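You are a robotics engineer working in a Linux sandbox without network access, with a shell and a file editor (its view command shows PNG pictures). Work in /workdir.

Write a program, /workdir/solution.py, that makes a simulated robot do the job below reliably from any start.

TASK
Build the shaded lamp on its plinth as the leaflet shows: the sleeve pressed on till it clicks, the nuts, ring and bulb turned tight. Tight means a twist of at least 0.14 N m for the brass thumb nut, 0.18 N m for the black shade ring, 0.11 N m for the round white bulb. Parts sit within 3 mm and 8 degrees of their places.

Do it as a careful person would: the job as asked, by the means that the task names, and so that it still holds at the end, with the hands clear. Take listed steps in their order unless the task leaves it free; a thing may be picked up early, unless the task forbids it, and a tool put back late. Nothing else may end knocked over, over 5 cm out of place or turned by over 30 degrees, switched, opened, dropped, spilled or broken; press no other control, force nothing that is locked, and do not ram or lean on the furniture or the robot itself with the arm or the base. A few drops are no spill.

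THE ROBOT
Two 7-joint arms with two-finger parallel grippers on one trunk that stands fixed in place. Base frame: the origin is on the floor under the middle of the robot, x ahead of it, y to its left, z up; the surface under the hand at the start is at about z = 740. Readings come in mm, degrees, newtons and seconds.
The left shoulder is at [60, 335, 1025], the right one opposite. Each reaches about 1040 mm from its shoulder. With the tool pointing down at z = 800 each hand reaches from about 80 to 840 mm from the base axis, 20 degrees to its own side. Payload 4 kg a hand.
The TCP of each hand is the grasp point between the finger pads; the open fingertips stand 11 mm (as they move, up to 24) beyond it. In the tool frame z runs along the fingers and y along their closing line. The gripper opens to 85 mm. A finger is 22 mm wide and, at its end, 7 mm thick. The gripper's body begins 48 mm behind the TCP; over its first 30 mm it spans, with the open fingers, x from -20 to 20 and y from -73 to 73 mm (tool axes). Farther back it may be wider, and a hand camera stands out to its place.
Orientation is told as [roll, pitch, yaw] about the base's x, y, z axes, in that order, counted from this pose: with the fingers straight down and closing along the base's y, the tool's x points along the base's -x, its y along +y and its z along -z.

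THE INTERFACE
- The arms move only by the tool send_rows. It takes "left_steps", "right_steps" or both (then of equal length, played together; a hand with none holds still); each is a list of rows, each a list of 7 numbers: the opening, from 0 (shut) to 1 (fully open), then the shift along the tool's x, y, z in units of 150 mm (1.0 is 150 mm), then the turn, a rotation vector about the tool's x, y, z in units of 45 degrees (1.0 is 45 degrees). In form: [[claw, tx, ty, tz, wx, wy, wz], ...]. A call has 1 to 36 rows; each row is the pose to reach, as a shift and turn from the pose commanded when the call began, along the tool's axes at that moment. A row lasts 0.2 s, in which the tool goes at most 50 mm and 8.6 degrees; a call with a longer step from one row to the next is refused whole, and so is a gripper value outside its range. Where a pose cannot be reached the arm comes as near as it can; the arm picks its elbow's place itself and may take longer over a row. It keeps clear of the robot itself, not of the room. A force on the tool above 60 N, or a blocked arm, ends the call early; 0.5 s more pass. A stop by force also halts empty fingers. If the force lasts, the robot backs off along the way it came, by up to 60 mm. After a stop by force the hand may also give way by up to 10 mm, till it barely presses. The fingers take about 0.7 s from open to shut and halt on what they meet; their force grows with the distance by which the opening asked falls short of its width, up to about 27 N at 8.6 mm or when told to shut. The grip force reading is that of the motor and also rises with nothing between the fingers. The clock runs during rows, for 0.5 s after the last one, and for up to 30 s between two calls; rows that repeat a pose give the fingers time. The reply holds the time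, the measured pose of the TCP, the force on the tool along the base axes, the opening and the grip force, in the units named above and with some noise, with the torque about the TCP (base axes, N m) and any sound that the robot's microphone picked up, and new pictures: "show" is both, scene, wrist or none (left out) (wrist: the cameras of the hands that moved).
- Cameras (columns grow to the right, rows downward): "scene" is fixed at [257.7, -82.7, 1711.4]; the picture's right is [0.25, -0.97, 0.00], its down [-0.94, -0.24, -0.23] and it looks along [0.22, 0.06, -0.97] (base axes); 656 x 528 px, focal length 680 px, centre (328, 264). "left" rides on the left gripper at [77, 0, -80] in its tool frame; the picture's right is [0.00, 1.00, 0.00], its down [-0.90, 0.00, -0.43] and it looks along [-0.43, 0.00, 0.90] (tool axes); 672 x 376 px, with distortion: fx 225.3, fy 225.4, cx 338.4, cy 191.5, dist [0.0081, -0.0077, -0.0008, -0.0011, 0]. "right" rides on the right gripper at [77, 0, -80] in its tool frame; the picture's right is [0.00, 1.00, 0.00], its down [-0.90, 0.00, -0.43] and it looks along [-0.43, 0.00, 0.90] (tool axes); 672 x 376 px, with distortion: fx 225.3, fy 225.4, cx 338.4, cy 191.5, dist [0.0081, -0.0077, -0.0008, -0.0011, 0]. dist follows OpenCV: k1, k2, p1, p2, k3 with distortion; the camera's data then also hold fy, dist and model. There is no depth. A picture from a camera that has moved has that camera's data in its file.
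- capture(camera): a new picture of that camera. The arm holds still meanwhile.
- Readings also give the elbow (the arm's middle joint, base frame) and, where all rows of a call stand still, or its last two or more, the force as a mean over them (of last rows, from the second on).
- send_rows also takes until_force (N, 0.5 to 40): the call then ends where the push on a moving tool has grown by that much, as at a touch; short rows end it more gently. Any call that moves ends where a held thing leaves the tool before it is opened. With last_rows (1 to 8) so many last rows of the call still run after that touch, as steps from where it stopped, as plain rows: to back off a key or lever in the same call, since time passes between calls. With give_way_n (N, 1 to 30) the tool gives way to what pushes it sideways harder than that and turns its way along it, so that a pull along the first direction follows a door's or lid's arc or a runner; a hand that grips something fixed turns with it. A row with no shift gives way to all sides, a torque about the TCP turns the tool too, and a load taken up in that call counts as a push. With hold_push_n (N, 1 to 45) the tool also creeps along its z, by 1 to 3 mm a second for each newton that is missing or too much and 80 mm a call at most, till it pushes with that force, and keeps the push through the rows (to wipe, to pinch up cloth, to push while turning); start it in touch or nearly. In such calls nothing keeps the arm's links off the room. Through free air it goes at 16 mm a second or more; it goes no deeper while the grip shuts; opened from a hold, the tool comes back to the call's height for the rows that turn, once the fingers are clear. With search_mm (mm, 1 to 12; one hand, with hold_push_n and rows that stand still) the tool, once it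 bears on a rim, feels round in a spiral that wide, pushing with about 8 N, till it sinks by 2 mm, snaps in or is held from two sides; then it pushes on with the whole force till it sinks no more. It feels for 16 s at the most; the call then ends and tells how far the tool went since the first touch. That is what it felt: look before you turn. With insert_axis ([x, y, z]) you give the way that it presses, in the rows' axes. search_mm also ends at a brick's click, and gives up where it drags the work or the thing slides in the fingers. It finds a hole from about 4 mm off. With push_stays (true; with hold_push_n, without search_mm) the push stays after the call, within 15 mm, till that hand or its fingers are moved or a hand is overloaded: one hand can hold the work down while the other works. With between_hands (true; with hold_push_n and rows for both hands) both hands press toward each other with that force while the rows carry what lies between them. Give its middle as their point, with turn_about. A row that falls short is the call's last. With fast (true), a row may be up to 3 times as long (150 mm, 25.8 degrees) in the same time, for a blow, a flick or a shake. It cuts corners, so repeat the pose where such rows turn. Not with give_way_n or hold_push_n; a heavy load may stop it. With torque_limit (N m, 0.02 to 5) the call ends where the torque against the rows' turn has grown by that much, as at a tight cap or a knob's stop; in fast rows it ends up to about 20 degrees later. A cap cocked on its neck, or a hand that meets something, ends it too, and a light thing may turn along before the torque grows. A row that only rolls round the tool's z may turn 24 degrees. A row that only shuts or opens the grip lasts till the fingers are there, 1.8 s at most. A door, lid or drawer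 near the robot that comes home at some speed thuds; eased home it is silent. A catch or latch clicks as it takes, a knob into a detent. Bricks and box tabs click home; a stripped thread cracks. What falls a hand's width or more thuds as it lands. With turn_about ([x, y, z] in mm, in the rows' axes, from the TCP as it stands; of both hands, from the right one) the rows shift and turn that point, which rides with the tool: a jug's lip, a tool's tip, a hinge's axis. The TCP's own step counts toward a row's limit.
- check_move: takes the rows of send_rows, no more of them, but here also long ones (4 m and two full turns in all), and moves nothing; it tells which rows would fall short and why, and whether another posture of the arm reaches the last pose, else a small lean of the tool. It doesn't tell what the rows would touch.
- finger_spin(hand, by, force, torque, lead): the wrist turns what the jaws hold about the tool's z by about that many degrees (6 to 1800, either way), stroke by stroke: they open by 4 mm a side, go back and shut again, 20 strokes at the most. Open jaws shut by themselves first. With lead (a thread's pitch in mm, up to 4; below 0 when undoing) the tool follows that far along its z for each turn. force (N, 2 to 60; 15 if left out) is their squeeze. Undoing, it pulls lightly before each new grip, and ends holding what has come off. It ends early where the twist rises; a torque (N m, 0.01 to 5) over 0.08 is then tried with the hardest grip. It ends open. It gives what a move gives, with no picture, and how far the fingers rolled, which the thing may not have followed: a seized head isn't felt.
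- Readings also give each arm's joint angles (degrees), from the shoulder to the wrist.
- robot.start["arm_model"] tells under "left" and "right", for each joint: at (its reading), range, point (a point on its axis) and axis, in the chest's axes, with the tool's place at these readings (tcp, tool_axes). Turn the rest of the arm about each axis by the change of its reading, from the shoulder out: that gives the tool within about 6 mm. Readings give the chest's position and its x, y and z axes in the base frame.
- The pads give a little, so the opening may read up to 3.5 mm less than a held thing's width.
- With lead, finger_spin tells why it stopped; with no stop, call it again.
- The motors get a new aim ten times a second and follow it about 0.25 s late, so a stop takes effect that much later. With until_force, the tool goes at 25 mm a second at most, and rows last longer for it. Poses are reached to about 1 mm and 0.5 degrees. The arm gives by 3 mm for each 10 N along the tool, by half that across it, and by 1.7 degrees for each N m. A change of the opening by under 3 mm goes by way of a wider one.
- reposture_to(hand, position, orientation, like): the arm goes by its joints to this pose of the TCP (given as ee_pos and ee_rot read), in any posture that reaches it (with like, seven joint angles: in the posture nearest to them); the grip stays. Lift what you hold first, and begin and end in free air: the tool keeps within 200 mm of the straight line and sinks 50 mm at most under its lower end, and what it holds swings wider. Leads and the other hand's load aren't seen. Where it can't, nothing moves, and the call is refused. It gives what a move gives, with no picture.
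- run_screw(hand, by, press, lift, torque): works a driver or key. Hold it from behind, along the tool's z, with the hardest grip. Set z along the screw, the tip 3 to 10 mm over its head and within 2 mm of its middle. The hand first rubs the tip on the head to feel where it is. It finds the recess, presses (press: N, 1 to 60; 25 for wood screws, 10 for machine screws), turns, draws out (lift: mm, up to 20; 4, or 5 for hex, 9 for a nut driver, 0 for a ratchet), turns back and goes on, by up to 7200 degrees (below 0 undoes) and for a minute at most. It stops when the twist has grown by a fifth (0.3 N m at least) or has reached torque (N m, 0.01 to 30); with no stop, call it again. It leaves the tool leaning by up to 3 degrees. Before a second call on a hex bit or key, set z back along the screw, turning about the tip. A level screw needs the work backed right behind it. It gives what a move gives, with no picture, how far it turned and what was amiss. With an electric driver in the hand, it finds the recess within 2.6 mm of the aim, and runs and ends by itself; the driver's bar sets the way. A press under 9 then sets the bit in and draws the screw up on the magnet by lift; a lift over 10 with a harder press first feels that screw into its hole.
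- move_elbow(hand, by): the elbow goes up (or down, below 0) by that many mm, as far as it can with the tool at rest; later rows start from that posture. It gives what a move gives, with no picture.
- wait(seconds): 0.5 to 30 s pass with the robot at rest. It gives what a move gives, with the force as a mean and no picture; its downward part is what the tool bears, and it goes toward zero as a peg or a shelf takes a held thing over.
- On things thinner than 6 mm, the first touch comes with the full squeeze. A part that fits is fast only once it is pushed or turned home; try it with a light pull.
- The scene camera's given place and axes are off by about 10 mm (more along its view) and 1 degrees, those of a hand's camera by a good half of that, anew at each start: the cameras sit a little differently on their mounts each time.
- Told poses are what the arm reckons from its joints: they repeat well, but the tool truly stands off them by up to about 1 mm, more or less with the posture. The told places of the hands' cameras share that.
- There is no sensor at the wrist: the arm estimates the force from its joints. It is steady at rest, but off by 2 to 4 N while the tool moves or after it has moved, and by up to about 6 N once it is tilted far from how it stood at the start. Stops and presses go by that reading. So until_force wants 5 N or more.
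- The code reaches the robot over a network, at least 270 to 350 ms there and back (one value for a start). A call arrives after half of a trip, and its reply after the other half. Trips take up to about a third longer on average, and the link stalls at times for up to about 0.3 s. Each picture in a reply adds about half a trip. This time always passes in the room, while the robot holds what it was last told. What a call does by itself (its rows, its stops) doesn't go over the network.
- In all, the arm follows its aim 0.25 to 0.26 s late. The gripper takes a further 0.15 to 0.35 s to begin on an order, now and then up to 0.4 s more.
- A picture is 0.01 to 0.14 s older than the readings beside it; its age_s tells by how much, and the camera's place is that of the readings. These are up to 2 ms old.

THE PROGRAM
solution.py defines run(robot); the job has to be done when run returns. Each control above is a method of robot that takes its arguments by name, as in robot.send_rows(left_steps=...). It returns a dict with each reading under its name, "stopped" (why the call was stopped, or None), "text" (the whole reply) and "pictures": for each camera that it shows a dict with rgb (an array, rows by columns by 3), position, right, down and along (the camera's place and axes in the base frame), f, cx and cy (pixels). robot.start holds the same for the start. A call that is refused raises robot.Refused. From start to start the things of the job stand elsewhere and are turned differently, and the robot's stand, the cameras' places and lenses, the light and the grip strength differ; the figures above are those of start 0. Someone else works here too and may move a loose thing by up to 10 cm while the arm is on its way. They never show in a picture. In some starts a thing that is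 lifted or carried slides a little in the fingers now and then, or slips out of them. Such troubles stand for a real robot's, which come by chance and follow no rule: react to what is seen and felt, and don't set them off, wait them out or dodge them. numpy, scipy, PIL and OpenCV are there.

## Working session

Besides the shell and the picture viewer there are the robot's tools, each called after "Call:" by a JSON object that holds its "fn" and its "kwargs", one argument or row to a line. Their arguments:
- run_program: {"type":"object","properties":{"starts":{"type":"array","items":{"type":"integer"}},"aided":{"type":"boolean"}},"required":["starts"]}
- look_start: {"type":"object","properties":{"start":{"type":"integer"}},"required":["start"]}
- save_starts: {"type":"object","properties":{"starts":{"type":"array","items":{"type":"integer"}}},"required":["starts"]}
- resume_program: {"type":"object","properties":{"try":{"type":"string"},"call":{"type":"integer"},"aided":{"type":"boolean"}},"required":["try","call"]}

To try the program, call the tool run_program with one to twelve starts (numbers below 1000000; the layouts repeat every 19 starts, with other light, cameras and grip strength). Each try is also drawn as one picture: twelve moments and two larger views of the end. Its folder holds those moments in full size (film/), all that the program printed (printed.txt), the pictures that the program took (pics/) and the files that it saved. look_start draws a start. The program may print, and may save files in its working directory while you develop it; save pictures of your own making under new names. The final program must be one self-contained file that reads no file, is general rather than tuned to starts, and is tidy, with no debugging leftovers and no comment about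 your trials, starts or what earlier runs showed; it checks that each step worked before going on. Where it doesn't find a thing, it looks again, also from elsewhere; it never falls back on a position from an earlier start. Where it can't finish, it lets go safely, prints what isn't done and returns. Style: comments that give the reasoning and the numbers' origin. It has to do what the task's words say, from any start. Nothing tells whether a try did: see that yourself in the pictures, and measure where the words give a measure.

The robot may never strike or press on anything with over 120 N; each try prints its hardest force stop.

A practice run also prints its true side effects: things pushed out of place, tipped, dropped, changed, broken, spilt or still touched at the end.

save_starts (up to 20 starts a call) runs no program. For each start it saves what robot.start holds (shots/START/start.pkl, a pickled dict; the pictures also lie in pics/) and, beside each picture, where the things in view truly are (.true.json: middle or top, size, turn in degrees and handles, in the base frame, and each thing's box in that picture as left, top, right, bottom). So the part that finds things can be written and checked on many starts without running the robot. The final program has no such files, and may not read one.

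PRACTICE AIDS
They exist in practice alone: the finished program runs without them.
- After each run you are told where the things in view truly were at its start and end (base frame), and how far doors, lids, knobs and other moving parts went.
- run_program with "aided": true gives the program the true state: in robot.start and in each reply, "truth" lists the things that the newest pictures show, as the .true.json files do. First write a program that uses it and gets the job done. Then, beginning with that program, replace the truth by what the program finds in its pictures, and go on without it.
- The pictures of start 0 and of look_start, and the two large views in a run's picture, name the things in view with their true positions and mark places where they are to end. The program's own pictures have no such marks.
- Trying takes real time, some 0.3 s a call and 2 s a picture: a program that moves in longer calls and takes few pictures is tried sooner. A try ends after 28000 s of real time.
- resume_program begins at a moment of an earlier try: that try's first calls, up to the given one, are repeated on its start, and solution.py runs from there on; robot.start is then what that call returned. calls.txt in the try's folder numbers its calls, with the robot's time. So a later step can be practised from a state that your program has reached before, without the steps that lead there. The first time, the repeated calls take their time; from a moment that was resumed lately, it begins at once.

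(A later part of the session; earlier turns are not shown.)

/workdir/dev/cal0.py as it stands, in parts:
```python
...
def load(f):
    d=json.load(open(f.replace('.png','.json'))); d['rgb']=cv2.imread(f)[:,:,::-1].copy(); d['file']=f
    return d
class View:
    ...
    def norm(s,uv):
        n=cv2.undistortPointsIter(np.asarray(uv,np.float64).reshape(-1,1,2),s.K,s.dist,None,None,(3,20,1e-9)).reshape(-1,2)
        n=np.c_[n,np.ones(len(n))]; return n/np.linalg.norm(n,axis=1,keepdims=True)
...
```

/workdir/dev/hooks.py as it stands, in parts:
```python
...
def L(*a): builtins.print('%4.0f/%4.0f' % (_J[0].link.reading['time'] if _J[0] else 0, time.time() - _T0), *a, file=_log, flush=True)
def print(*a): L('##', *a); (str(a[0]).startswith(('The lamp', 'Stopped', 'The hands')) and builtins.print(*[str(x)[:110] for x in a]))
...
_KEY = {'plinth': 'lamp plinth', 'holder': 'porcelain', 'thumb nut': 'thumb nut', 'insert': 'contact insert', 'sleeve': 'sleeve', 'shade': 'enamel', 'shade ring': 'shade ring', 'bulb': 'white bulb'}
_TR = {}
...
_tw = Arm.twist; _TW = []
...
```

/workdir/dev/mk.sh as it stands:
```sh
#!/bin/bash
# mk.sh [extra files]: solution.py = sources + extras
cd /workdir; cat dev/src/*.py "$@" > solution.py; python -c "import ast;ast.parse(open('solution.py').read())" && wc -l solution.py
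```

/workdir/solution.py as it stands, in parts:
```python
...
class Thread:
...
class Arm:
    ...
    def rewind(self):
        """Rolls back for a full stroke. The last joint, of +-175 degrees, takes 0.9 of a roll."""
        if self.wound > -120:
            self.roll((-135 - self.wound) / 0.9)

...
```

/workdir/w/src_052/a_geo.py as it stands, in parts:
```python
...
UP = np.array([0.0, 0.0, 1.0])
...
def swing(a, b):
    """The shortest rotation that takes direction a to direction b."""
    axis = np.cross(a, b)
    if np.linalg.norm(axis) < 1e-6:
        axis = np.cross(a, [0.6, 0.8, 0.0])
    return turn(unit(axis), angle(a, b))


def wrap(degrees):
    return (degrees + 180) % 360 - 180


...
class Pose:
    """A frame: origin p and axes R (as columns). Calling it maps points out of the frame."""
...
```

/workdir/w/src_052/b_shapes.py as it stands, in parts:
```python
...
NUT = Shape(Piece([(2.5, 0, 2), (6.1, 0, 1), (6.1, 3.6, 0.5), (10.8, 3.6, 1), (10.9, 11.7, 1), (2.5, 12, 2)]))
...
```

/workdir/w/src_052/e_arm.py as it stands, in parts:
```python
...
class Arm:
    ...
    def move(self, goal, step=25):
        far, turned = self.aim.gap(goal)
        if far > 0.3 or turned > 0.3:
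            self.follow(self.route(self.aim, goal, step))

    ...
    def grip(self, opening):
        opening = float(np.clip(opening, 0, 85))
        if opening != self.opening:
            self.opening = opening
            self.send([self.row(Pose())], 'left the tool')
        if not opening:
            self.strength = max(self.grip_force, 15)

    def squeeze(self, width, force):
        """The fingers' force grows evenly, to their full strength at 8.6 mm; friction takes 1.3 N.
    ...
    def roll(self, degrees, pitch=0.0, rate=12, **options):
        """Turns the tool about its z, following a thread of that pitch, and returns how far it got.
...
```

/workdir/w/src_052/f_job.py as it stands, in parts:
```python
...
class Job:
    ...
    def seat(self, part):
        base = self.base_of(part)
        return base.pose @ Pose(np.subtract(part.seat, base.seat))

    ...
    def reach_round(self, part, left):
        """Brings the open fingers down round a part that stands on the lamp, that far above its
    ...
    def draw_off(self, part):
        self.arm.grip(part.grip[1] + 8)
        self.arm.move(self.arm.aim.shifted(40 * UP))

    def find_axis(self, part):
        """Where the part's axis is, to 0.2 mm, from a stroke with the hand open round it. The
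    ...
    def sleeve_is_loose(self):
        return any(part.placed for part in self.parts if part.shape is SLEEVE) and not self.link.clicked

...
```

```bash
cd /workdir; python3 - <<'EOF'
import json,glob
f=sorted(glob.glob('shots/*/pics/*.true.json'))[0]
d=json.load(open(f)); print(str(d)[:600])
EOF
cat > dev/x_undo.py <<'EOF'


_screw0 = Job.screw; _DONE = set()
def _true_turn(job, part):
    job.link('capture', camera=job.arm.side)
    T = [t for t in _TR['now'] if _KEY[part.name] in t['name']]
    if not T: return None
    t = min(T, key=lambda t: np.linalg.norm(job.seat(part).p - t['centre']))
    return t.get('turn', t.get('yaw'))
def screw(self, part, seen):
    _screw0(self, part, seen)
    if not part.tight or part in _DONE or self.sleeve_is_loose(): return
    _DONE.add(part)
    way = 1 if part is self.parts[1] else -1
    home, arm, width = self.reach_round(part, 0), self.arm, part.grip[1]
    home[:2] = self.find_axis(part)
    arm.roll(-120)
    arm.move(Pose(home, swing(arm.aim.axis, -UP) @ arm.aim.R))
    first = _true_turn(self, part); L('UNDO', part.name, 'way', way, 'turn', first)
    span = 60 if part.shape is NUT else 20
    for force in (5, 8, 11, 14, 17, 21, 26) if part.shape is NUT else (3, 4.5, 6, 7.5, 9, 11, 13, 16):
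        arm.squeeze(width - 1.4 * (part.shape is NUT), force)
        tw, g = [], []
        for _ in range(4):
            arm.roll(way * span / 4, 0, 4); tw.append(self.link.reading[arm.side + '_torque'][2]); g.append(arm.grip_force)
        a = _tw(arm); arm.grip(width + 7); b = _tw(arm)
        now = _true_turn(self, part)
        L('UNDO', part.name, 'way', way, 'grip', g, 'Tz', tw, 'shut-open', round(a - b, 2), 'turn', now, 'clicked', self.link.clicked)
        arm.roll(-way * span)
        if self.sleeve_is_loose() or None not in (now, first) and abs(wrap(now - first)) > 10: break
    self.draw_off(part)
    if way < 0:
        part.tight, part.left = False, 0.1
        if not self.sleeve_is_loose(): _screw0(self, part, 0)
Job.screw = screw
EOF
dev/mk.sh dev/hooks.py dev/x_undo.py
```

```text
{'time_s': 0.0, 'things': [{'name': 'porcelain lamp holder', 'centre': [600.0, 183.0, 759.0], 'size': [116.0, 44.0, 14.0], 'yaw': -74.0, 'tilt': 0, 'foot_top_z': [752.0, 766.0], 'box': [332, 198, 392, 229]}, {'name': 'contact insert', 'centre': [500.0, 200.0, 761.0], 'size': [28.0, 28.0, 18.0], 'yaw': -132.0, 'tilt': 0, 'foot_top_z': [752.0, 770.0], 'box': [367, 158, 384, 176]}, {'name': 'enamel lamp shade', 'centre': [581.0, -222.0, 763.0], 'size': [120.0, 120.0, 21.0], 'yaw': -104.0, 'tilt': 0, 'foot_top_z': [752.0, 773.0], 'box': [109, 179, 180, 237]}, {'name': 'brass thumb nut', 'centre': 
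1918 solution.py
```

Call:
{"fn": "run_program", "kwargs": {
  "starts": [266,267,272],
  "aided": true
}}

```text
start 266: the program ran to its end; ended at 1679 s after 915 calls; force stops 0; side effects: none; picture: runs/053_start266/film.png
truly, at the start (base frame, mm): porcelain lamp holder middle [600.0, 183.0, 759.0], turned -74.0 degrees; contact insert middle [500.0, 200.0, 761.0], turned -132.0 degrees; enamel lamp shade middle [581.0, -222.0, 763.0], turned -104.0 degrees; brass thumb nut middle [374.0, 177.0, 746.0], turned 19.0 degrees; brass thumb nut middle [477.0, -153.0, 758.0], turned -45.0 degrees; black holder sleeve middle [431.0, 95.0, 772.0], turned -157.0 degrees; black shade ring middle [440.0, -29.0, 758.0], turned 110.0 degrees; round white bulb middle [462.0, -290.0, 791.0], turned -141.0 degrees; orange pin keeper middle [535.0, -363.0, 758.0], turned -90.0 degrees; lamp plinth middle [575.0, -40.0, 769.0], turned -90.0 degrees; shaded lamp work board middle [525.0, -40.0, 757.0], turned -90.0 degrees; flat mains blade middle [545.0, -421.0, 766.0], turned -90.0 degrees; green circuit board middle [465.0, -425.0, 766.0], turned -90.0 degrees; flat mains blade middle [545.0, -459.0, 766.0], turned -90.0 degrees; shaded lamp leaflet middle [781.0, -57.0, 873.0], turned -87.0 degrees; night light back shell middle [541.0, -555.0, 783.0], turned -90.0 degrees
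truly, at the end (base frame, mm): porcelain lamp holder middle [576.0, -41.0, 781.0], turned -91.0 degrees; enamel lamp shade middle [576.0, -40.0, 816.0], turned -76.0 degrees; brass thumb nut middle [574.0, -86.0, 786.0], turned 44.0 degrees; black holder sleeve middle [576.0, -41.0, 808.0], turned -129.0 degrees; black shade ring middle [576.0, -41.0, 813.0], turned 100.0 degrees; round white bulb middle [576.0, -41.0, 838.0], turned 54.0 degrees; green circuit board middle [465.0, -425.0, 766.0], turned -90.0 degrees; flat mains blade middle [545.0, -459.0, 766.0], turned -90.0 degrees; flat mains blade middle [545.0, -421.0, 766.0], turned -90.0 degrees; black panda ear middle [424.0, -605.0, 763.0], turned -90.0 degrees; night light back shell middle [541.0, -555.0, 783.0], turned -90.0 degrees; orange pin keeper middle [535.0, -363.0, 758.0], turned -90.0 degrees; night light work board middle [500.0, -555.0, 759.0], turned -90.0 degrees; panda eye middle [478.0, -635.0, 761.0], turned -90.0 degrees; black panda ear middle [424.0, -665.0, 763.0], turned -90.0 degrees
The lamp is built.

start 267: the program ran to its end; ended at 1725 s after 1004 calls; force stops 0; side effects: none; picture: runs/053_start267/film.png
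truly, at the start (base frame, mm): porcelain lamp holder middle [450.0, 145.0, 759.0], turned -90.0 degrees; contact insert middle [450.0, -142.0, 761.0], turned 151.0 degrees; enamel lamp shade middle [425.0, -235.0, 763.0], turned -90.0 degrees; brass thumb nut middle [256.0, 24.0, 758.0], turned 5.0 degrees; brass thumb nut middle [224.0, 88.0, 746.0], turned -16.0 degrees; black holder sleeve middle [329.0, 15.0, 772.0], turned 80.0 degrees; black shade ring middle [304.0, -120.0, 758.0], turned 71.0 degrees; round white bulb middle [255.0, -271.0, 791.0], turned 162.0 degrees; orange pin keeper middle [385.0, -363.0, 758.0], turned -90.0 degrees; shaded lamp leaflet middle [653.0, -53.0, 873.0], turned -91.0 degrees; flat mains blade middle [395.0, -421.0, 766.0], turned -90.0 degrees; lamp plinth middle [425.0, -40.0, 769.0], turned -90.0 degrees; flat mains blade middle [395.0, -459.0, 766.0], turned -90.0 degrees; green circuit board middle [315.0, -425.0, 766.0], turned -90.0 degrees; shaded lamp work board middle [375.0, -40.0, 757.0], turned -90.0 degrees; night light leaflet middle [604.0, -555.0, 873.0], turned -90.0 degrees
truly, at the end (base frame, mm): porcelain lamp holder middle [425.0, -39.0, 781.0], turned -91.0 degrees; enamel lamp shade middle [426.0, -39.0, 816.0], turned -128.0 degrees; black holder sleeve middle [425.0, -39.0, 808.0], turned -5.0 degrees; black shade ring middle [425.0, -39.0, 813.0], turned -48.0 degrees; round white bulb middle [425.0, -39.0, 838.0], turned -72.0 degrees; flat mains blade middle [395.0, -421.0, 766.0], turned -90.0 degrees; flat mains blade middle [395.0, -459.0, 766.0], turned -90.0 degrees; night light back shell middle [391.0, -555.0, 783.0], turned -90.0 degrees; green circuit board middle [315.0, -425.0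, 766.0], turned -90.0 degrees; orange pin keeper middle [385.0, -363.0, 758.0], turned -90.0 degrees; night light work board middle [350.0, -555.0, 759.0], turned -90.0 degrees; night light leaflet middle [604.0, -555.0, 873.0], turned -90.0 degrees; black panda ear middle [274.0, -605.0, 763.0], turned -90.0 degrees; panda eye middle [328.0, -635.0, 761.0], turned -90.0 degrees; black panda ear middle [274.0, -665.0, 763.0], turned -90.0 degrees
The lamp is built.

start 272: the program ran to its end; ended at 1669 s after 968 calls; force stops 0; side effects: none; picture: runs/053_start272/film.png
truly, at the start (base frame, mm): porcelain lamp holder middle [470.0, 206.0, 759.0], turned -158.0 degrees; contact insert middle [277.0, 52.0, 749.0], turned -32.0 degrees; enamel lamp shade middle [475.0, -135.0, 763.0], turned -90.0 degrees; brass thumb nut middle [336.0, 30.0, 758.0], turned 130.0 degrees; brass thumb nut middle [380.0, 23.0, 758.0], turned 100.0 degrees; black holder sleeve middle [458.0, 288.0, 772.0], turned 87.0 degrees; black shade ring middle [355.0, 93.0, 758.0], turned 87.0 degrees; round white bulb middle [283.0, -142.0, 779.0], turned 165.0 degrees; orange pin keeper middle [435.0, -263.0, 758.0], turned -90.0 degrees; flat mains blade middle [445.0, -321.0, 766.0], turned -90.0 degrees; flat mains blade middle [445.0, -359.0, 766.0], turned -90.0 degrees; shaded lamp leaflet middle [674.0, 26.0, 873.0], turned -93.0 degrees; green circuit board middle [365.0, -325.0, 766.0], turned -90.0 degrees; lamp plinth middle [475.0, 60.0, 769.0], turned -90.0 degrees; night light leaflet middle [654.0, -455.0, 873.0], turned -90.0 degrees; night light back shell middle [441.0, -455.0, 783.0], turned -90.0 degrees
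truly, at the end (base frame, mm): enamel lamp shade middle [475.0, 62.0, 816.0], turned -40.0 degrees; black holder sleeve middle [475.0, 61.0, 808.0], turned 91.0 degrees; black shade ring middle [475.0, 61.0, 813.0], turned 82.0 degrees; round white bulb middle [475.0, 61.0, 838.0], turned -26.0 degrees; night light back shell middle [441.0, -455.0, 783.0], turned -90.0 degrees; flat mains blade middle [445.0, -359.0, 766.0], turned -90.0 degrees; black panda ear middle [324.0, -505.0, 763.0], turned -90.0 degrees; panda eye middle [378.0, -535.0, 761.0], turned -90.0 degrees; night light work board middle [400.0, -455.0, 759.0], turned -90.0 degrees; flat mains blade middle [445.0, -321.0, 766.0], turned -90.0 degrees; green circuit board middle [365.0, -325.0, 766.0], turned -90.0 degrees; black panda ear middle [324.0, -565.0, 763.0], turned -90.0 degrees; orange pin keeper middle [435.0, -263.0, 758.0], turned -90.0 degrees; night light leaflet middle [654.0, -455.0, 873.0], turned -90.0 degrees
The lamp is built.
```

```bash
cd /workdir; cp w/final_052.py solution.py; for s in 266 267 272; do echo == $s; grep -E "UNDO|PROOF|not on yet" runs/053_start$s/log.txt | sed -E 's/^ *([0-9]+)\/ *[0-9]+ +/\1 /; s/, /,/g; s/UNDO //' | cut -c1-170; done
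```

```text
== 266
369 thumb nut way 1 turn 51.0
383 thumb nut way 1 grip [6.2,8.9,8.7,5.0] Tz [0.15,0.17,0.01,0.04] shut-open -0.05 turn 52.0 clicked False
400 thumb nut way 1 grip [7.5,11.1,14.0,10.9] Tz [0.15,0.19,0.12,0.32] shut-open 0.18 turn 51.0 clicked False
417 thumb nut way 1 grip [10.8,15.4,13.5,10.8] Tz [0.22,0.15,0.11,0.19] shut-open 0.1 turn 51.0 clicked False
433 thumb nut way 1 grip [14.7,20.6,19.4,15.0] Tz [0.16,0.2,0.11,0.3] shut-open 0.1 turn 50.0 clicked False
450 thumb nut way 1 grip [18.9,23.2,22.9,19.1] Tz [0.4,0.33,0.13,0.14] shut-open 0.09 turn 49.0 clicked False
466 thumb nut way 1 grip [19.6,23.5,23.8,18.9] Tz [0.26,0.19,0.03,0.17] shut-open 0.06 turn 49.0 clicked False
485 thumb nut way 1 grip [24.5,28.5,26.9,22.7] Tz [0.08,0.34,0.32,0.04] shut-open -0.08 turn 45.0 clicked False
734 thumb nut way -1 turn -112.0
747 thumb nut way -1 grip [8.9,8.9,5.1,10.1] Tz [-0.06,0.03,-0.03,-0.08] shut-open 0.01 turn -109.0 clicked False
765 thumb nut way -1 grip [11.5,12.1,6.8,12.2] Tz [0.0,0.0,-0.03,0.06] shut-open -0.06 turn -108.0 clicked False
782 thumb nut way -1 grip [16.0,16.6,11.9,15.6] Tz [-0.13,-0.04,0.11,-0.08] shut-open 0.04 turn -106.0 clicked False
800 thumb nut way -1 grip [15.9,16.2,15.7,14.6] Tz [-0.04,-0.09,-0.05,-0.04] shut-open -0.09 turn -50.0 clicked False
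1152 PROOF 0.21 True
1163 PROOF 0.26 True
1189 shade ring way -1 turn 87.0
1201 shade ring way -1 grip [3.9,0.7,2.2,3.5] Tz [-0.24,-0.09,-0.07,-0.07] shut-open -0.11 turn 90.0 clicked True
1214 shade ring way -1 grip [6.1,3.1,0.6,3.1] Tz [-0.11,-0.02,-0.02,-0.12] shut-open -0.06 turn 91.0 clicked True
1227 shade ring way -1 grip [6.6,5.1,2.1,3.2] Tz [-0.29,-0.3,-0.07,-0.22] shut-open -0.14 turn 92.0 clicked True
1242 shade ring way -1 grip [7.8,6.6,3.6,3.1] Tz [-0.28,-0.25,-0.09,-0.26] shut-open -0.13 turn 92.0 clicked True
1257 shade ring way -1 grip [8.6,7.7,7.8,8.0] Tz [-0.26,-0.12,-0.05,-0.07] shut-open -0.02 turn 109.0 clicked True
1299 PROOF 0.07 True
1309 PROOF 0.27 True
1320 PROOF 0.3 True
1466 PROOF 0.12 True
1477 PROOF 0.28 True
1503 bulb way -1 turn 39.0
1515 bulb way -1 grip [3.0,3.0,2.3,2.4] Tz [-0.17,-0.08,-0.09,-0.01] shut-open 0.01 turn 54.0 clicked False
1528 ## The bulb is not on yet: the sleeve's catch let go.
1652 PROOF 0.2 True
1662 PROOF 0.38 True
== 267
102 ## The holder is not on yet: the fingers closed to 0.0 mm on the holder.
391 thumb nut way 1 turn -129.0
404 thumb nut way 1 grip [8.1,5.4,8.7,8.2] Tz [0.08,0.07,0.11,-0.02] shut-open -0.05 turn -128.0 clicked False
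420 thumb nut way 1 grip [10.8,8.2,11.1,10.4] Tz [-0.05,0.12,0.16,0.06] shut-open 0.0 turn -128.0 clicked False
435 thumb nut way 1 grip [13.5,10.9,13.2,13.5] Tz [0.07,0.05,0.18,-0.06] shut-open -0.08 turn -128.0 clicked False
452 thumb nut way 1 grip [13.4,12.8,16.2,13.6] Tz [0.04,0.22,0.16,0.08] shut-open 0.03 turn -129.0 clicked False
468 thumb nut way 1 grip [18.5,13.1,16.3,15.4] Tz [0.08,0.13,0.1,0.04] shut-open 0.0 turn -129.0 clicked False
484 thumb nut way 1 grip [23.7,20.5,22.9,23.2] Tz [0.08,0.09,0.29,0.18] shut-open 0.16 turn -131.0 clicked False
500 thumb nut way 1 grip [24.3,22.2,23.1,23.3] Tz [0.12,-0.07,0.32,0.02] shut-open 0.08 turn -133.0 clicked False
733 thumb nut way -1 turn 22.0
745 thumb nut way -1 grip [6.0,7.8,7.9,5.9] Tz [0.02,-0.1,-0.07,0.0] shut-open 0.11 turn 22.0 clicked False
762 thumb nut way -1 grip [8.7,9.9,10.7,8.6] Tz [-0.05,-0.07,0.03,0.15] shut-open 0.1 turn 23.0 clicked False
778 thumb nut way -1 grip [10.6,12.1,13.1,11.2] Tz [0.06,-0.16,-0.04,0.1] shut-open 0.11 turn 23.0 clicked False
795 thumb nut way -1 grip [13.6,15.0,13.6,13.5] Tz [0.07,-0.1,-0.14,0.08] shut-open 0.05 turn 25.0 clicked False
812 thumb nut way -1 grip [13.7,15.5,16.6,14.1] Tz [0.12,-0.07,-0.11,-0.01] shut-open -0.03 turn 26.0 clicked False
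828 thumb nut way -1 grip [21.4,20.5,20.7,20.5] Tz [0.01,-0.21,-0.15,-0.06] shut-open -0.07 turn 63.0 clicked False
1134 PROOF 0.19 True
1145 PROOF 0.18 True
1155 PROOF 0.24 True
1181 shade ring way -1 turn 18.0
1192 shade ring way -1 grip [0.9,1.9,2.9,3.4] Tz [0.07,-0.03,-0.07,-0.16] shut-open -0.14 turn 19.0 clicked True
1204 shade ring way -1 grip [1.0,2.7,4.2,4.2] Tz [0.04,0.04,-0.02,0.01] shut-open -0.06 turn 20.0 clicked True
1217 shade ring way -1 grip [3.8,4.1,5.9,6.6] Tz [-0.03,-0.01,-0.24,-0.11] shut-open -0.19 turn 21.0 clicked True
1230 shade ring way -1 grip [4.6,3.9,6.1,6.5] Tz [-0.07,-0.17,-0.19,-0.14] shut-open -0.14 turn 22.0 clicked True
1244 shade ring way -1 grip [6.8,5.6,6.9,7.4] Tz [-0.09,-0.21,-0.26,-0.14] shut-open -0.17 turn 29.0 clicked True
1283 PROOF 0.3 True
1431 PROOF 0.1 True
1441 PROOF 0.22 True
1467 bulb way -1 turn -4.0
1478 bulb way -1 grip [3.1,3.3,3.9,3.4] Tz [-0.08,-0.21,-0.15,-0.14] shut-open -0.08 turn -4.0 clicked True
1490 bulb way -1 grip [2.7,2.7,2.7,2.5] Tz [-0.08,-0.07,-0.08,-0.14] shut-open -0.1 turn -3.0 clicked True
1502 bulb way -1 grip [4.4,4.2,4.1,4.3] Tz [-0.12,-0.17,-0.12,-0.05] shut-open -0.05 turn -3.0 clicked True
1517 bulb way -1 grip [6.6,6.4,6.2,6.5] Tz [-0.09,-0.3,-0.16,-0.13] shut-open -0.13 turn -2.0 clicked True
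1531 bulb way -1 grip [7.6,8.1,7.9,7.4] Tz [-0.34,-0.29,-0.16,-0.09] shut-open -0.09 turn 15.0 clicked True
1580 ## The bulb is not on yet: the sleeve's catch let go.
1684 PROOF 0.13 True
1700 PROOF 0.06 True
1710 PROOF 0.19 True
== 272
346 thumb nut way 1 turn 5.0
359 thumb nut way 1 grip [7.7,7.5,5.4,8.2] Tz [-0.11,-0.17,0.03,-0.04] shut-open -0.02 turn 5.0 clicked False
376 thumb nut way 1 grip [9.9,9.6,7.1,9.7] Tz [0.03,-0.03,0.03,-0.03] shut-open -0.02 turn 5.0 clicked False
392 thumb nut way 1 grip [13.6,13.9,11.5,14.1] Tz [0.15,0.1,0.1,0.06] shut-open 0.12 turn 4.0 clicked False
408 thumb nut way 1 grip [14.0,14.4,11.7,14.7] Tz [0.0,-0.19,-0.09,-0.05] shut-open 0.09 turn 4.0 clicked False
425 thumb nut way 1 grip [16.2,16.4,14.1,15.9] Tz [-0.06,0.11,-0.06,0.04] shut-open 0.11 turn 3.0 clicked False
442 thumb nut way 1 grip [21.3,21.5,18.7,21.3] Tz [0.18,-0.05,0.01,-0.03] shut-open 0.02 turn 1.0 clicked False
459 thumb nut way 1 grip [23.9,24.0,23.3,24.0] Tz [0.17,0.16,-0.12,0.2] shut-open 0.16 turn -2.0 clicked False
691 thumb nut way -1 turn 149.0
703 thumb nut way -1 grip [7.5,7.4,5.0,7.6] Tz [-0.07,-0.11,-0.07,-0.09] shut-open -0.04 turn 150.0 clicked False
720 thumb nut way -1 grip [10.7,10.2,7.9,10.8] Tz [-0.16,0.02,-0.14,-0.06] shut-open 0.01 turn 151.0 clicked False
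736 thumb nut way -1 grip [12.8,13.7,11.8,13.4] Tz [-0.08,-0.02,0.04,-0.17] shut-open -0.05 turn 153.0 clicked False
752 thumb nut way -1 grip [14.5,14.1,12.9,13.2] Tz [-0.28,-0.09,0.06,-0.02] shut-open 0.03 turn -151.0 clicked False
1111 PROOF 0.24 True
1121 PROOF 0.2 True
1132 PROOF 0.11 True
1142 PROOF 0.07 True
1153 PROOF 0.24 True
1180 shade ring way -1 turn 63.0
1191 shade ring way -1 grip [4.0,5.3,5.2,4.1] Tz [-0.15,-0.18,-0.19,-0.03] shut-open -0.03 turn 66.0 clicked True
1203 shade ring way -1 grip [4.1,5.6,6.3,4.5] Tz [-0.12,-0.27,-0.33,-0.11] shut-open -0.05 turn 67.0 clicked True
1216 shade ring way -1 grip [3.6,6.6,6.5,5.9] Tz [-0.2,-0.19,-0.25,-0.1] shut-open 0.01 turn 67.0 clicked True
1230 shade ring way -1 grip [6.2,7.3,7.8,7.5] Tz [-0.26,-0.24,-0.26,-0.32] shut-open -0.06 turn 68.0 clicked True
1244 shade ring way -1 grip [7.4,7.5,7.9,8.2] Tz [-0.34,-0.23,-0.13,-0.17] shut-open 0.04 turn 83.0 clicked True
1285 PROOF 0.19 True
1295 PROOF 0.2 True
1304 PROOF 0.14 True
1315 PROOF 0.29 True
1456 PROOF 0.14 True
1465 PROOF 0.07 True
1475 PROOF 0.25 True
1503 bulb way -1 turn -46.0
1514 bulb way -1 grip [2.9,2.1,2.9,2.4] Tz [-0.09,-0.1,-0.05,-0.1] shut-open -0.01 turn -26.0 clicked False
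1526 ## The bulb is not on yet: the sleeve's catch let go.
1645 PROOF 0.14 True
1655 PROOF 0.34 True
```

```bash
cd /workdir; grep -n "getcwd" dev/x_force.py | head -2; cat > dev/x_ramp.py <<'EOF'


_screw0 = Job.screw; _S = int(os.getcwd().split('start')[-1]) if 'start' in os.getcwd() else 0
def _true_turn(job, part):
    job.link('capture', camera=job.arm.side)
    T = [t for t in _TR['now'] if _KEY[part.name] in t['name']]
    return min(T, key=lambda t: np.linalg.norm(job.seat(part).p - t['centre']))['yaw'] if T else None
class Done(Exception): pass
def screw(self, part, seen):
    first = _true_turn(self, part); L('RAMP placed', first)
    if _S % 2: part.thread = Thread(0.8, 6, 0.14, 6, 6)
    _screw0(self, part, seen)
    home, arm = self.reach_round(part, 0), self.arm
    home[:2] = self.find_axis(part)
    arm.rewind()
    arm.move(Pose(home, swing(arm.aim.axis, -UP) @ arm.aim.R))
    L('RAMP after own, past six turns', wrap(first - _true_turn(self, part)))
    for torque in (0.1, 0.14, 0.2, 0.28):
        r = self.link('finger_spin', hand=arm.side, by=60, force=25, torque=torque, lead=0.01)
        L('RAMP', torque, wrap(first - _true_turn(self, part)), [x for x in r['text'].split('\n') if not x.startswith(('left_', 'right_', 'time', 'chest'))])
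    raise Done
Job.screw = screw
EOF
dev/mk.sh dev/hooks.py dev/x_ramp.py
```

```text
3:_ST = int(re.findall(r'\d+', os.getcwd())[-1]); _SC = _ST // 1000 % 10; _RNG = np.random.default_rng(_ST); _DONE = set(); _ARMED = [0]
1905 solution.py
```

```bash
cd /workdir && cat dev/x_ramp.py && ls runs | tail -5 && grep -n "Thread(" dev/src/*.py
```

```text
_screw0 = Job.screw; _S = int(os.getcwd().split('start')[-1]) if 'start' in os.getcwd() else 0
def _true_turn(job, part):
    job.link('capture', camera=job.arm.side)
    T = [t for t in _TR['now'] if _KEY[part.name] in t['name']]
    return min(T, key=lambda t: np.linalg.norm(job.seat(part).p - t['centre']))['yaw'] if T else None
class Done(Exception): pass
def screw(self, part, seen):
    first = _true_turn(self, part); L('RAMP placed', first)
    if _S % 2: part.thread = Thread(0.8, 6, 0.14, 6, 6)
    _screw0(self, part, seen)
    home, arm = self.reach_round(part, 0), self.arm
    home[:2] = self.find_axis(part)
    arm.rewind()
    arm.move(Pose(home, swing(arm.aim.axis, -UP) @ arm.aim.R))
    L('RAMP after own, past six turns', wrap(first - _true_turn(self, part)))
    for torque in (0.1, 0.14, 0.2, 0.28):
        r = self.link('finger_spin', hand=arm.side, by=60, force=25, torque=torque, lead=0.01)
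        L('RAMP', torque, wrap(first - _true_turn(self, part)), [x for x in r['text'].split('\n') if not x.startswith(('left_', 'right_', 'time', 'chest'))])
    raise Done
Job.screw = screw
052_start276
052_start277
053_start266
053_start267
053_start272
dev/src/b_shapes.py:63:            *[Part('thumb nut', NUT, 'brass', (x, 0, 28), 7, (8, 21.8, 3.5), Thread(0.8, 6, 0.14, 10, 19))
dev/src/b_shapes.py:68:            Part('shade ring', RING, 'black', (0, 0, 54.6), 21.4, (9, 55.4, 3), Thread(2.6, 3, 0.18, 4.5, 10)),
dev/src/b_shapes.py:69:            Part('bulb', BULB, 'white', (0, 0, 46.6), 29.4, (56, 44.4, 12), Thread(3.6, 2.5, 0.11, 2.3, 9.5))]
```

Call:
{"fn": "run_program", "kwargs": {
  "starts": [266,267],
  "aided": true
}}

```text
start 266: the program ran to its end; ended at 428 s after 185 calls; force stops 0; side effects: none; picture: runs/054_start266/film.png
truly, at the start (base frame, mm): porcelain lamp holder middle [600.0, 183.0, 759.0], turned -74.0 degrees; contact insert middle [500.0, 200.0, 761.0], turned -132.0 degrees; enamel lamp shade middle [581.0, -222.0, 763.0], turned -104.0 degrees; brass thumb nut middle [374.0, 177.0, 746.0], turned 19.0 degrees; brass thumb nut middle [477.0, -153.0, 758.0], turned -45.0 degrees; black holder sleeve middle [431.0, 95.0, 772.0], turned -157.0 degrees; black shade ring middle [440.0, -29.0, 758.0], turned 110.0 degrees; round white bulb middle [462.0, -290.0, 791.0], turned -141.0 degrees; orange pin keeper middle [535.0, -363.0, 758.0], turned -90.0 degrees; lamp plinth middle [575.0, -40.0, 769.0], turned -90.0 degrees; shaded lamp work board middle [525.0, -40.0, 757.0], turned -90.0 degrees; flat mains blade middle [545.0, -421.0, 766.0], turned -90.0 degrees; green circuit board middle [465.0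, -425.0, 766.0], turned -90.0 degrees; flat mains blade middle [545.0, -459.0, 766.0], turned -90.0 degrees; shaded lamp leaflet middle [781.0, -57.0, 873.0], turned -87.0 degrees; night light back shell middle [541.0, -555.0, 783.0], turned -90.0 degrees
truly, at the end (base frame, mm): porcelain lamp holder middle [575.0, -40.0, 781.0], turned -89.0 degrees; enamel lamp shade middle [581.0, -222.0, 763.0], turned -104.0 degrees; brass thumb nut middle [575.0, -85.0, 786.0], turned 28.0 degrees; brass thumb nut middle [477.0, -153.0, 758.0], turned -45.0 degrees; black shade ring middle [440.0, -29.0, 758.0], turned 110.0 degrees; round white bulb middle [462.0, -290.0, 791.0], turned -141.0 degrees; lamp plinth middle [574.0, -39.0, 769.0], turned -89.0 degrees; shaded lamp work board middle [525.0, -40.0, 757.0], turned -90.0 degrees; shaded lamp leaflet middle [781.0, -57.0, 873.0], turned -87.0 degrees; orange pin keeper middle [535.0, -363.0, 758.0], turned -90.0 degrees; green circuit board middle [465.0, -425.0, 766.0], turned -90.0 degrees; flat mains blade middle [545.0, -459.0, 766.0], turned -90.0 degrees; flat mains blade middle [545.0, -421.0, 766.0], turned -90.0 degrees; black panda ear middle [424.0, -605.0, 763.0], turned -90.0 degrees; night light back shell middle [541.0, -555.0, 783.0], turned -90.0 degrees; night light work board middle [500.0, -555.0, 759.0], turned -90.0 degrees
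e 1772, in run
    job.build()
    ~~~~~~~~~^^
  File "solution.py", line 1759, in build
    self.mount(part)
    ~~~~~~~~~~^^^^^^
  File "solution.py", line 1867, in mount
    pickle.dump(_state(self), open(f'state_{_N[0]}.pkl', 'wb')); L('=== mount', part.name, 'at call', _N[0]); _mount(self, part)
                                                                                                              ~~~~~~^^^^^^^^^^^^
  File "solution.py", line 1720, in mount
    self.screw(part, left)
    ~~~~~~~~~~^^^^^^^^^^^^
  File "solution.py", line 1904, in screw
    raise Done
<run_path>.Done

start 267: the program ran to its end; ended at 388 s after 168 calls; force stops 0; side effects: none; picture: runs/054_start267/film.png
truly, at the start (base frame, mm): porcelain lamp holder middle [450.0, 145.0, 759.0], turned -90.0 degrees; contact insert middle [450.0, -142.0, 761.0], turned 151.0 degrees; enamel lamp shade middle [425.0, -235.0, 763.0], turned -90.0 degrees; brass thumb nut middle [256.0, 24.0, 758.0], turned 5.0 degrees; brass thumb nut middle [224.0, 88.0, 746.0], turned -16.0 degrees; black holder sleeve middle [329.0, 15.0, 772.0], turned 80.0 degrees; black shade ring middle [304.0, -120.0, 758.0], turned 71.0 degrees; round white bulb middle [255.0, -271.0, 791.0], turned 162.0 degrees; orange pin keeper middle [385.0, -363.0, 758.0], turned -90.0 degrees; shaded lamp leaflet middle [653.0, -53.0, 873.0], turned -91.0 degrees; flat mains blade middle [395.0, -421.0, 766.0], turned -90.0 degrees; lamp plinth middle [425.0, -40.0, 769.0], turned -90.0 degrees; flat mains blade middle [395.0, -459.0, 766.0], turned -90.0 degrees; green circuit board middle [315.0, -425.0, 766.0], turned -90.0 degrees; shaded lamp work board middle [375.0, -40.0, 757.0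], turned -90.0 degrees; night light leaflet middle [604.0, -555.0, 873.0], turned -90.0 degrees
truly, at the end (base frame, mm): porcelain lamp holder middle [425.0, -40.0, 781.0], turned -91.0 degrees; contact insert middle [450.0, -142.0, 761.0], turned 151.0 degrees; enamel lamp shade middle [425.0, -235.0, 763.0], turned -90.0 degrees; brass thumb nut middle [256.0, 24.0, 758.0], turned 5.0 degrees; brass thumb nut middle [424.0, -86.0, 786.0], turned 16.0 degrees; black holder sleeve middle [329.0, 15.0, 772.0], turned 80.0 degrees; black shade ring middle [304.0, -120.0, 758.0], turned 71.0 degrees; round white bulb middle [255.0, -271.0, 791.0], turned 162.0 degrees; lamp plinth middle [425.0, -40.0, 769.0], turned -91.0 degrees; shaded lamp work board middle [375.0, -40.0, 757.0], turned -90.0 degrees; shaded lamp leaflet middle [653.0, -53.0, 873.0], turned -91.0 degrees; orange pin keeper middle [385.0, -363.0, 758.0], turned -90.0 degrees; flat mains blade middle [395.0, -421.0, 766.0], turned -90.0 degrees; green circuit board middle [315.0, -425.0, 766.0], turned -90.0 degrees; flat mains blade middle [395.0, -459.0, 766.0], turned -90.0 degrees
e 1772, in run
    job.build()
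    ~~~~~~~~~^^
  File "solution.py", line 1759, in build
    self.mount(part)
    ~~~~~~~~~~^^^^^^
  File "solution.py", line 1867, in mount
    pickle.dump(_state(self), open(f'state_{_N[0]}.pkl', 'wb')); L('=== mount', part.name, 'at call', _N[0]); _mount(self, part)
                                                                                                              ~~~~~~^^^^^^^^^^^^
  File "solution.py", line 1720, in mount
    self.screw(part, left)
    ~~~~~~~~~~^^^^^^^^^^^^
  File "solution.py", line 1904, in screw
    raise Done
<run_path>.Done
```

```bash
cd /workdir && cp w/final_052.py solution.py; grep -h RAMP runs/054_*/log.txt | cut -c1-600; grep -n "def screw" -A95 dev/src/*.py | cut -d- -f3- | cut -c1-170
```

```text
 172/ 241 RAMP placed 80.0
 376/ 655 RAMP after own, past six turns 34.0
 389/ 687 RAMP 0.1 35.0 ['fingers rolled: 1.0', 'strokes: 2', 'stopped: the twist at the wrist rose to the torque asked for']
 402/ 720 RAMP 0.14 40.0 ['fingers rolled: 2.0', 'strokes: 2', 'stopped: the twist at the wrist rose to the torque asked for']
 414/ 751 RAMP 0.2 45.0 ['fingers rolled: 2.0', 'strokes: 2', 'stopped: the twist at the wrist rose to the torque asked for']
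 427/ 779 RAMP 0.28 52.0 ['fingers rolled: 2.0', 'strokes: 2', 'stopped: the twist at the wrist rose to the torque asked for']
 160/ 230 RAMP placed 55.0
 334/ 587 RAMP after own, past six turns 10.0
 347/ 618 RAMP 0.1 18.0 ['fingers rolled: 1.0', 'strokes: 2', 'stopped: the twist at the wrist rose to the torque asked for']
 359/ 649 RAMP 0.14 31.0 ['fingers rolled: 1.0', 'strokes: 2', 'stopped: the twist at the wrist rose to the torque asked for']
 372/ 683 RAMP 0.2 36.0 ['fingers rolled: 1.0', 'strokes: 2', 'stopped: the twist at the wrist rose to the torque asked for']
 388/ 729 RAMP 0.28 39.0 ['fingers rolled: 60.0', 'strokes: 3']
dev/src/f_job.py:592:    def screw(self, part, seen):
        """Runs the part down its thread, of which so much was seen to be left, and tightens it.

        The arm's joints stick and slip by half a mm, and the sleeve's catch lets go when 3 N push
        the bulb aside, or 5 N the ring. Hence a well centred hand, and a grip light enough to
        slide while the part runs free; only the last few degrees are turned in a firm one. The
        grip caps the twist, so nothing can be stripped."""
        thread, width, smooth = part.thread, part.grip[1], part.shape is BULB
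        # Light strokes go on past the seat, but not on the ring: slipping over its flats jolts it.
        margin, light, firm = 45 if part.shape is RING else -60, thread.light, thread.firm
        part.left = max(part.left, seen - 1.5)
        home, arm = self.reach_round(part, max(part.left, 0)), self.arm
        home[:2] = self.find_axis(part)
        least = min(part.left, 0) - 1.5 * thread.pitch
        for _ in range(30):
            free = part.left / thread.pitch * 360 - margin
            need = min(free, 300) if free > 20 else 30 if smooth else 90
            if arm.wound + 0.9 * need > 150:
                arm.rewind()
            arm.move(Pose(home + max(part.left, 0) * UP, swing(arm.aim.axis, -UP) @ arm.aim.R))
            if free > 20:
                arm.squeeze(width, light)
                rolled = arm.roll(need, thread.pitch)
                lack = np.clip(thread.light - arm.grip_force, -0.5, 1.5) * smooth
                light, firm = light + lack, firm + lack
                arm.grip(width + 7)
            elif part.shape is NUT:
                # The proof: its eight flats, 1.6 mm narrower than its corners, force the pads apart
                # as they slip round it. That takes 8.4 mm times their squeeze, even with no friction.
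                arm.squeeze(width - 1.4, firm)
                widths, rolled = [arm.width], 0
                while rolled < need - 5 and not part.tight:
                    rolled += arm.roll(15, 0, 5)
                    widths.append(arm.width)
                    part.tight = arm.width > min(widths) + 0.8 and rolled > 50
                arm.grip(width + 7)
            else:
                arm.squeeze(width, firm)
                rolled = arm.roll(14, 0, 4) if smooth else arm.roll(need, thread.pitch * (part.left > 0), 4, torque_limit=0.18)
                # The proof: 2.5 mm more at the pads wind the arm up till they slip. The reading is
                # off by 0.1 N m, but nearly alike with the fingers shut and open.
                arm.roll(math.degrees(5 / width), 0, 5)
                twist, force = arm.twist(), arm.grip_force
                arm.grip(width + 7)
                twist -= arm.twist()
                part.tight = twist > thread.tight + 0.04 and force > 0.85 * thread.firm
                seated = twist > thread.tight / 2
                firm += np.clip(thread.firm * (1.3 if seated else 1) - force, -1, 3)
                if smooth and not seated:
                    margin -= 120
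            part.left -= rolled / 360 * thread.pitch
            if part.tight or part.left < least or self.sleeve_is_loose():
                break
        self.draw_off(part)

    def take_off(self, part, left):
        """Lays a part that sits upside down on the lamp back on the mat."""
        self.reach_round(part, left)
        arm, over = self.arm, Pose(part.shape.height * UP, turn([0, 1, 0], 180))
        goal = Pose(self.free_spots(part)[0], part.pose.R) @ over
        arm.grip(0)
        part.pose, part.placed = part.pose @ over, False
        arm.held, arm.in_hand = part, arm.pose.inverse() @ part.pose
        self.set_down(goal)

    def sleeve_is_loose(self):
        return any(part.placed for part in self.parts if part.shape is SLEEVE) and not self.link.clicked

    def click_home(self):
        """Presses the sleeve on again. Its catch takes only after it has been lifted clear, which
        is done by the topmost part that is fixed to it."""
        part = [part for part in self.parts if part.placed and part.shape in (SLEEVE, RING, BULB)][-1]
        left = self.inspect(part)
        if left is None:
            raise Trouble(f'the {part.name} is no longer on the lamp')
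        self.reach_round(part, left)
        arm = self.arm
        pose = Pose([*self.find_axis(part), arm.aim.p[2]], arm.aim.R)
        arm.move(pose)
        arm.grip(0)
        arm.move(pose.shifted(12 * UP), 3)
        arm.feel(pose.shifted(-UP), 12)
        if part.shape is BULB:
            # A push through the bulb tips the sleeve, so the fingertips go past it onto the ring.
            arm.grip(48)
            ring = self.parts[-2]
            pose = pose.shifted((self.seat(ring).p[2] + RING.height + fingertip(48) - pose.p[2]) * UP)
            arm.feel(pose, 10, 3)
        if not self.link.clicked:
            arm.feel(pose.shifted(-10 * UP), 18, 1)
        arm.send([arm.row(arm.aim.inverse() @ pose.shifted(2 * UP))], 'left the tool')
        self.draw_off(part)

    def mount(self, part):
        """One of the leaflet's steps, taken on from wherever the part has got to."""
        if self.sleeve_is_loose():
```

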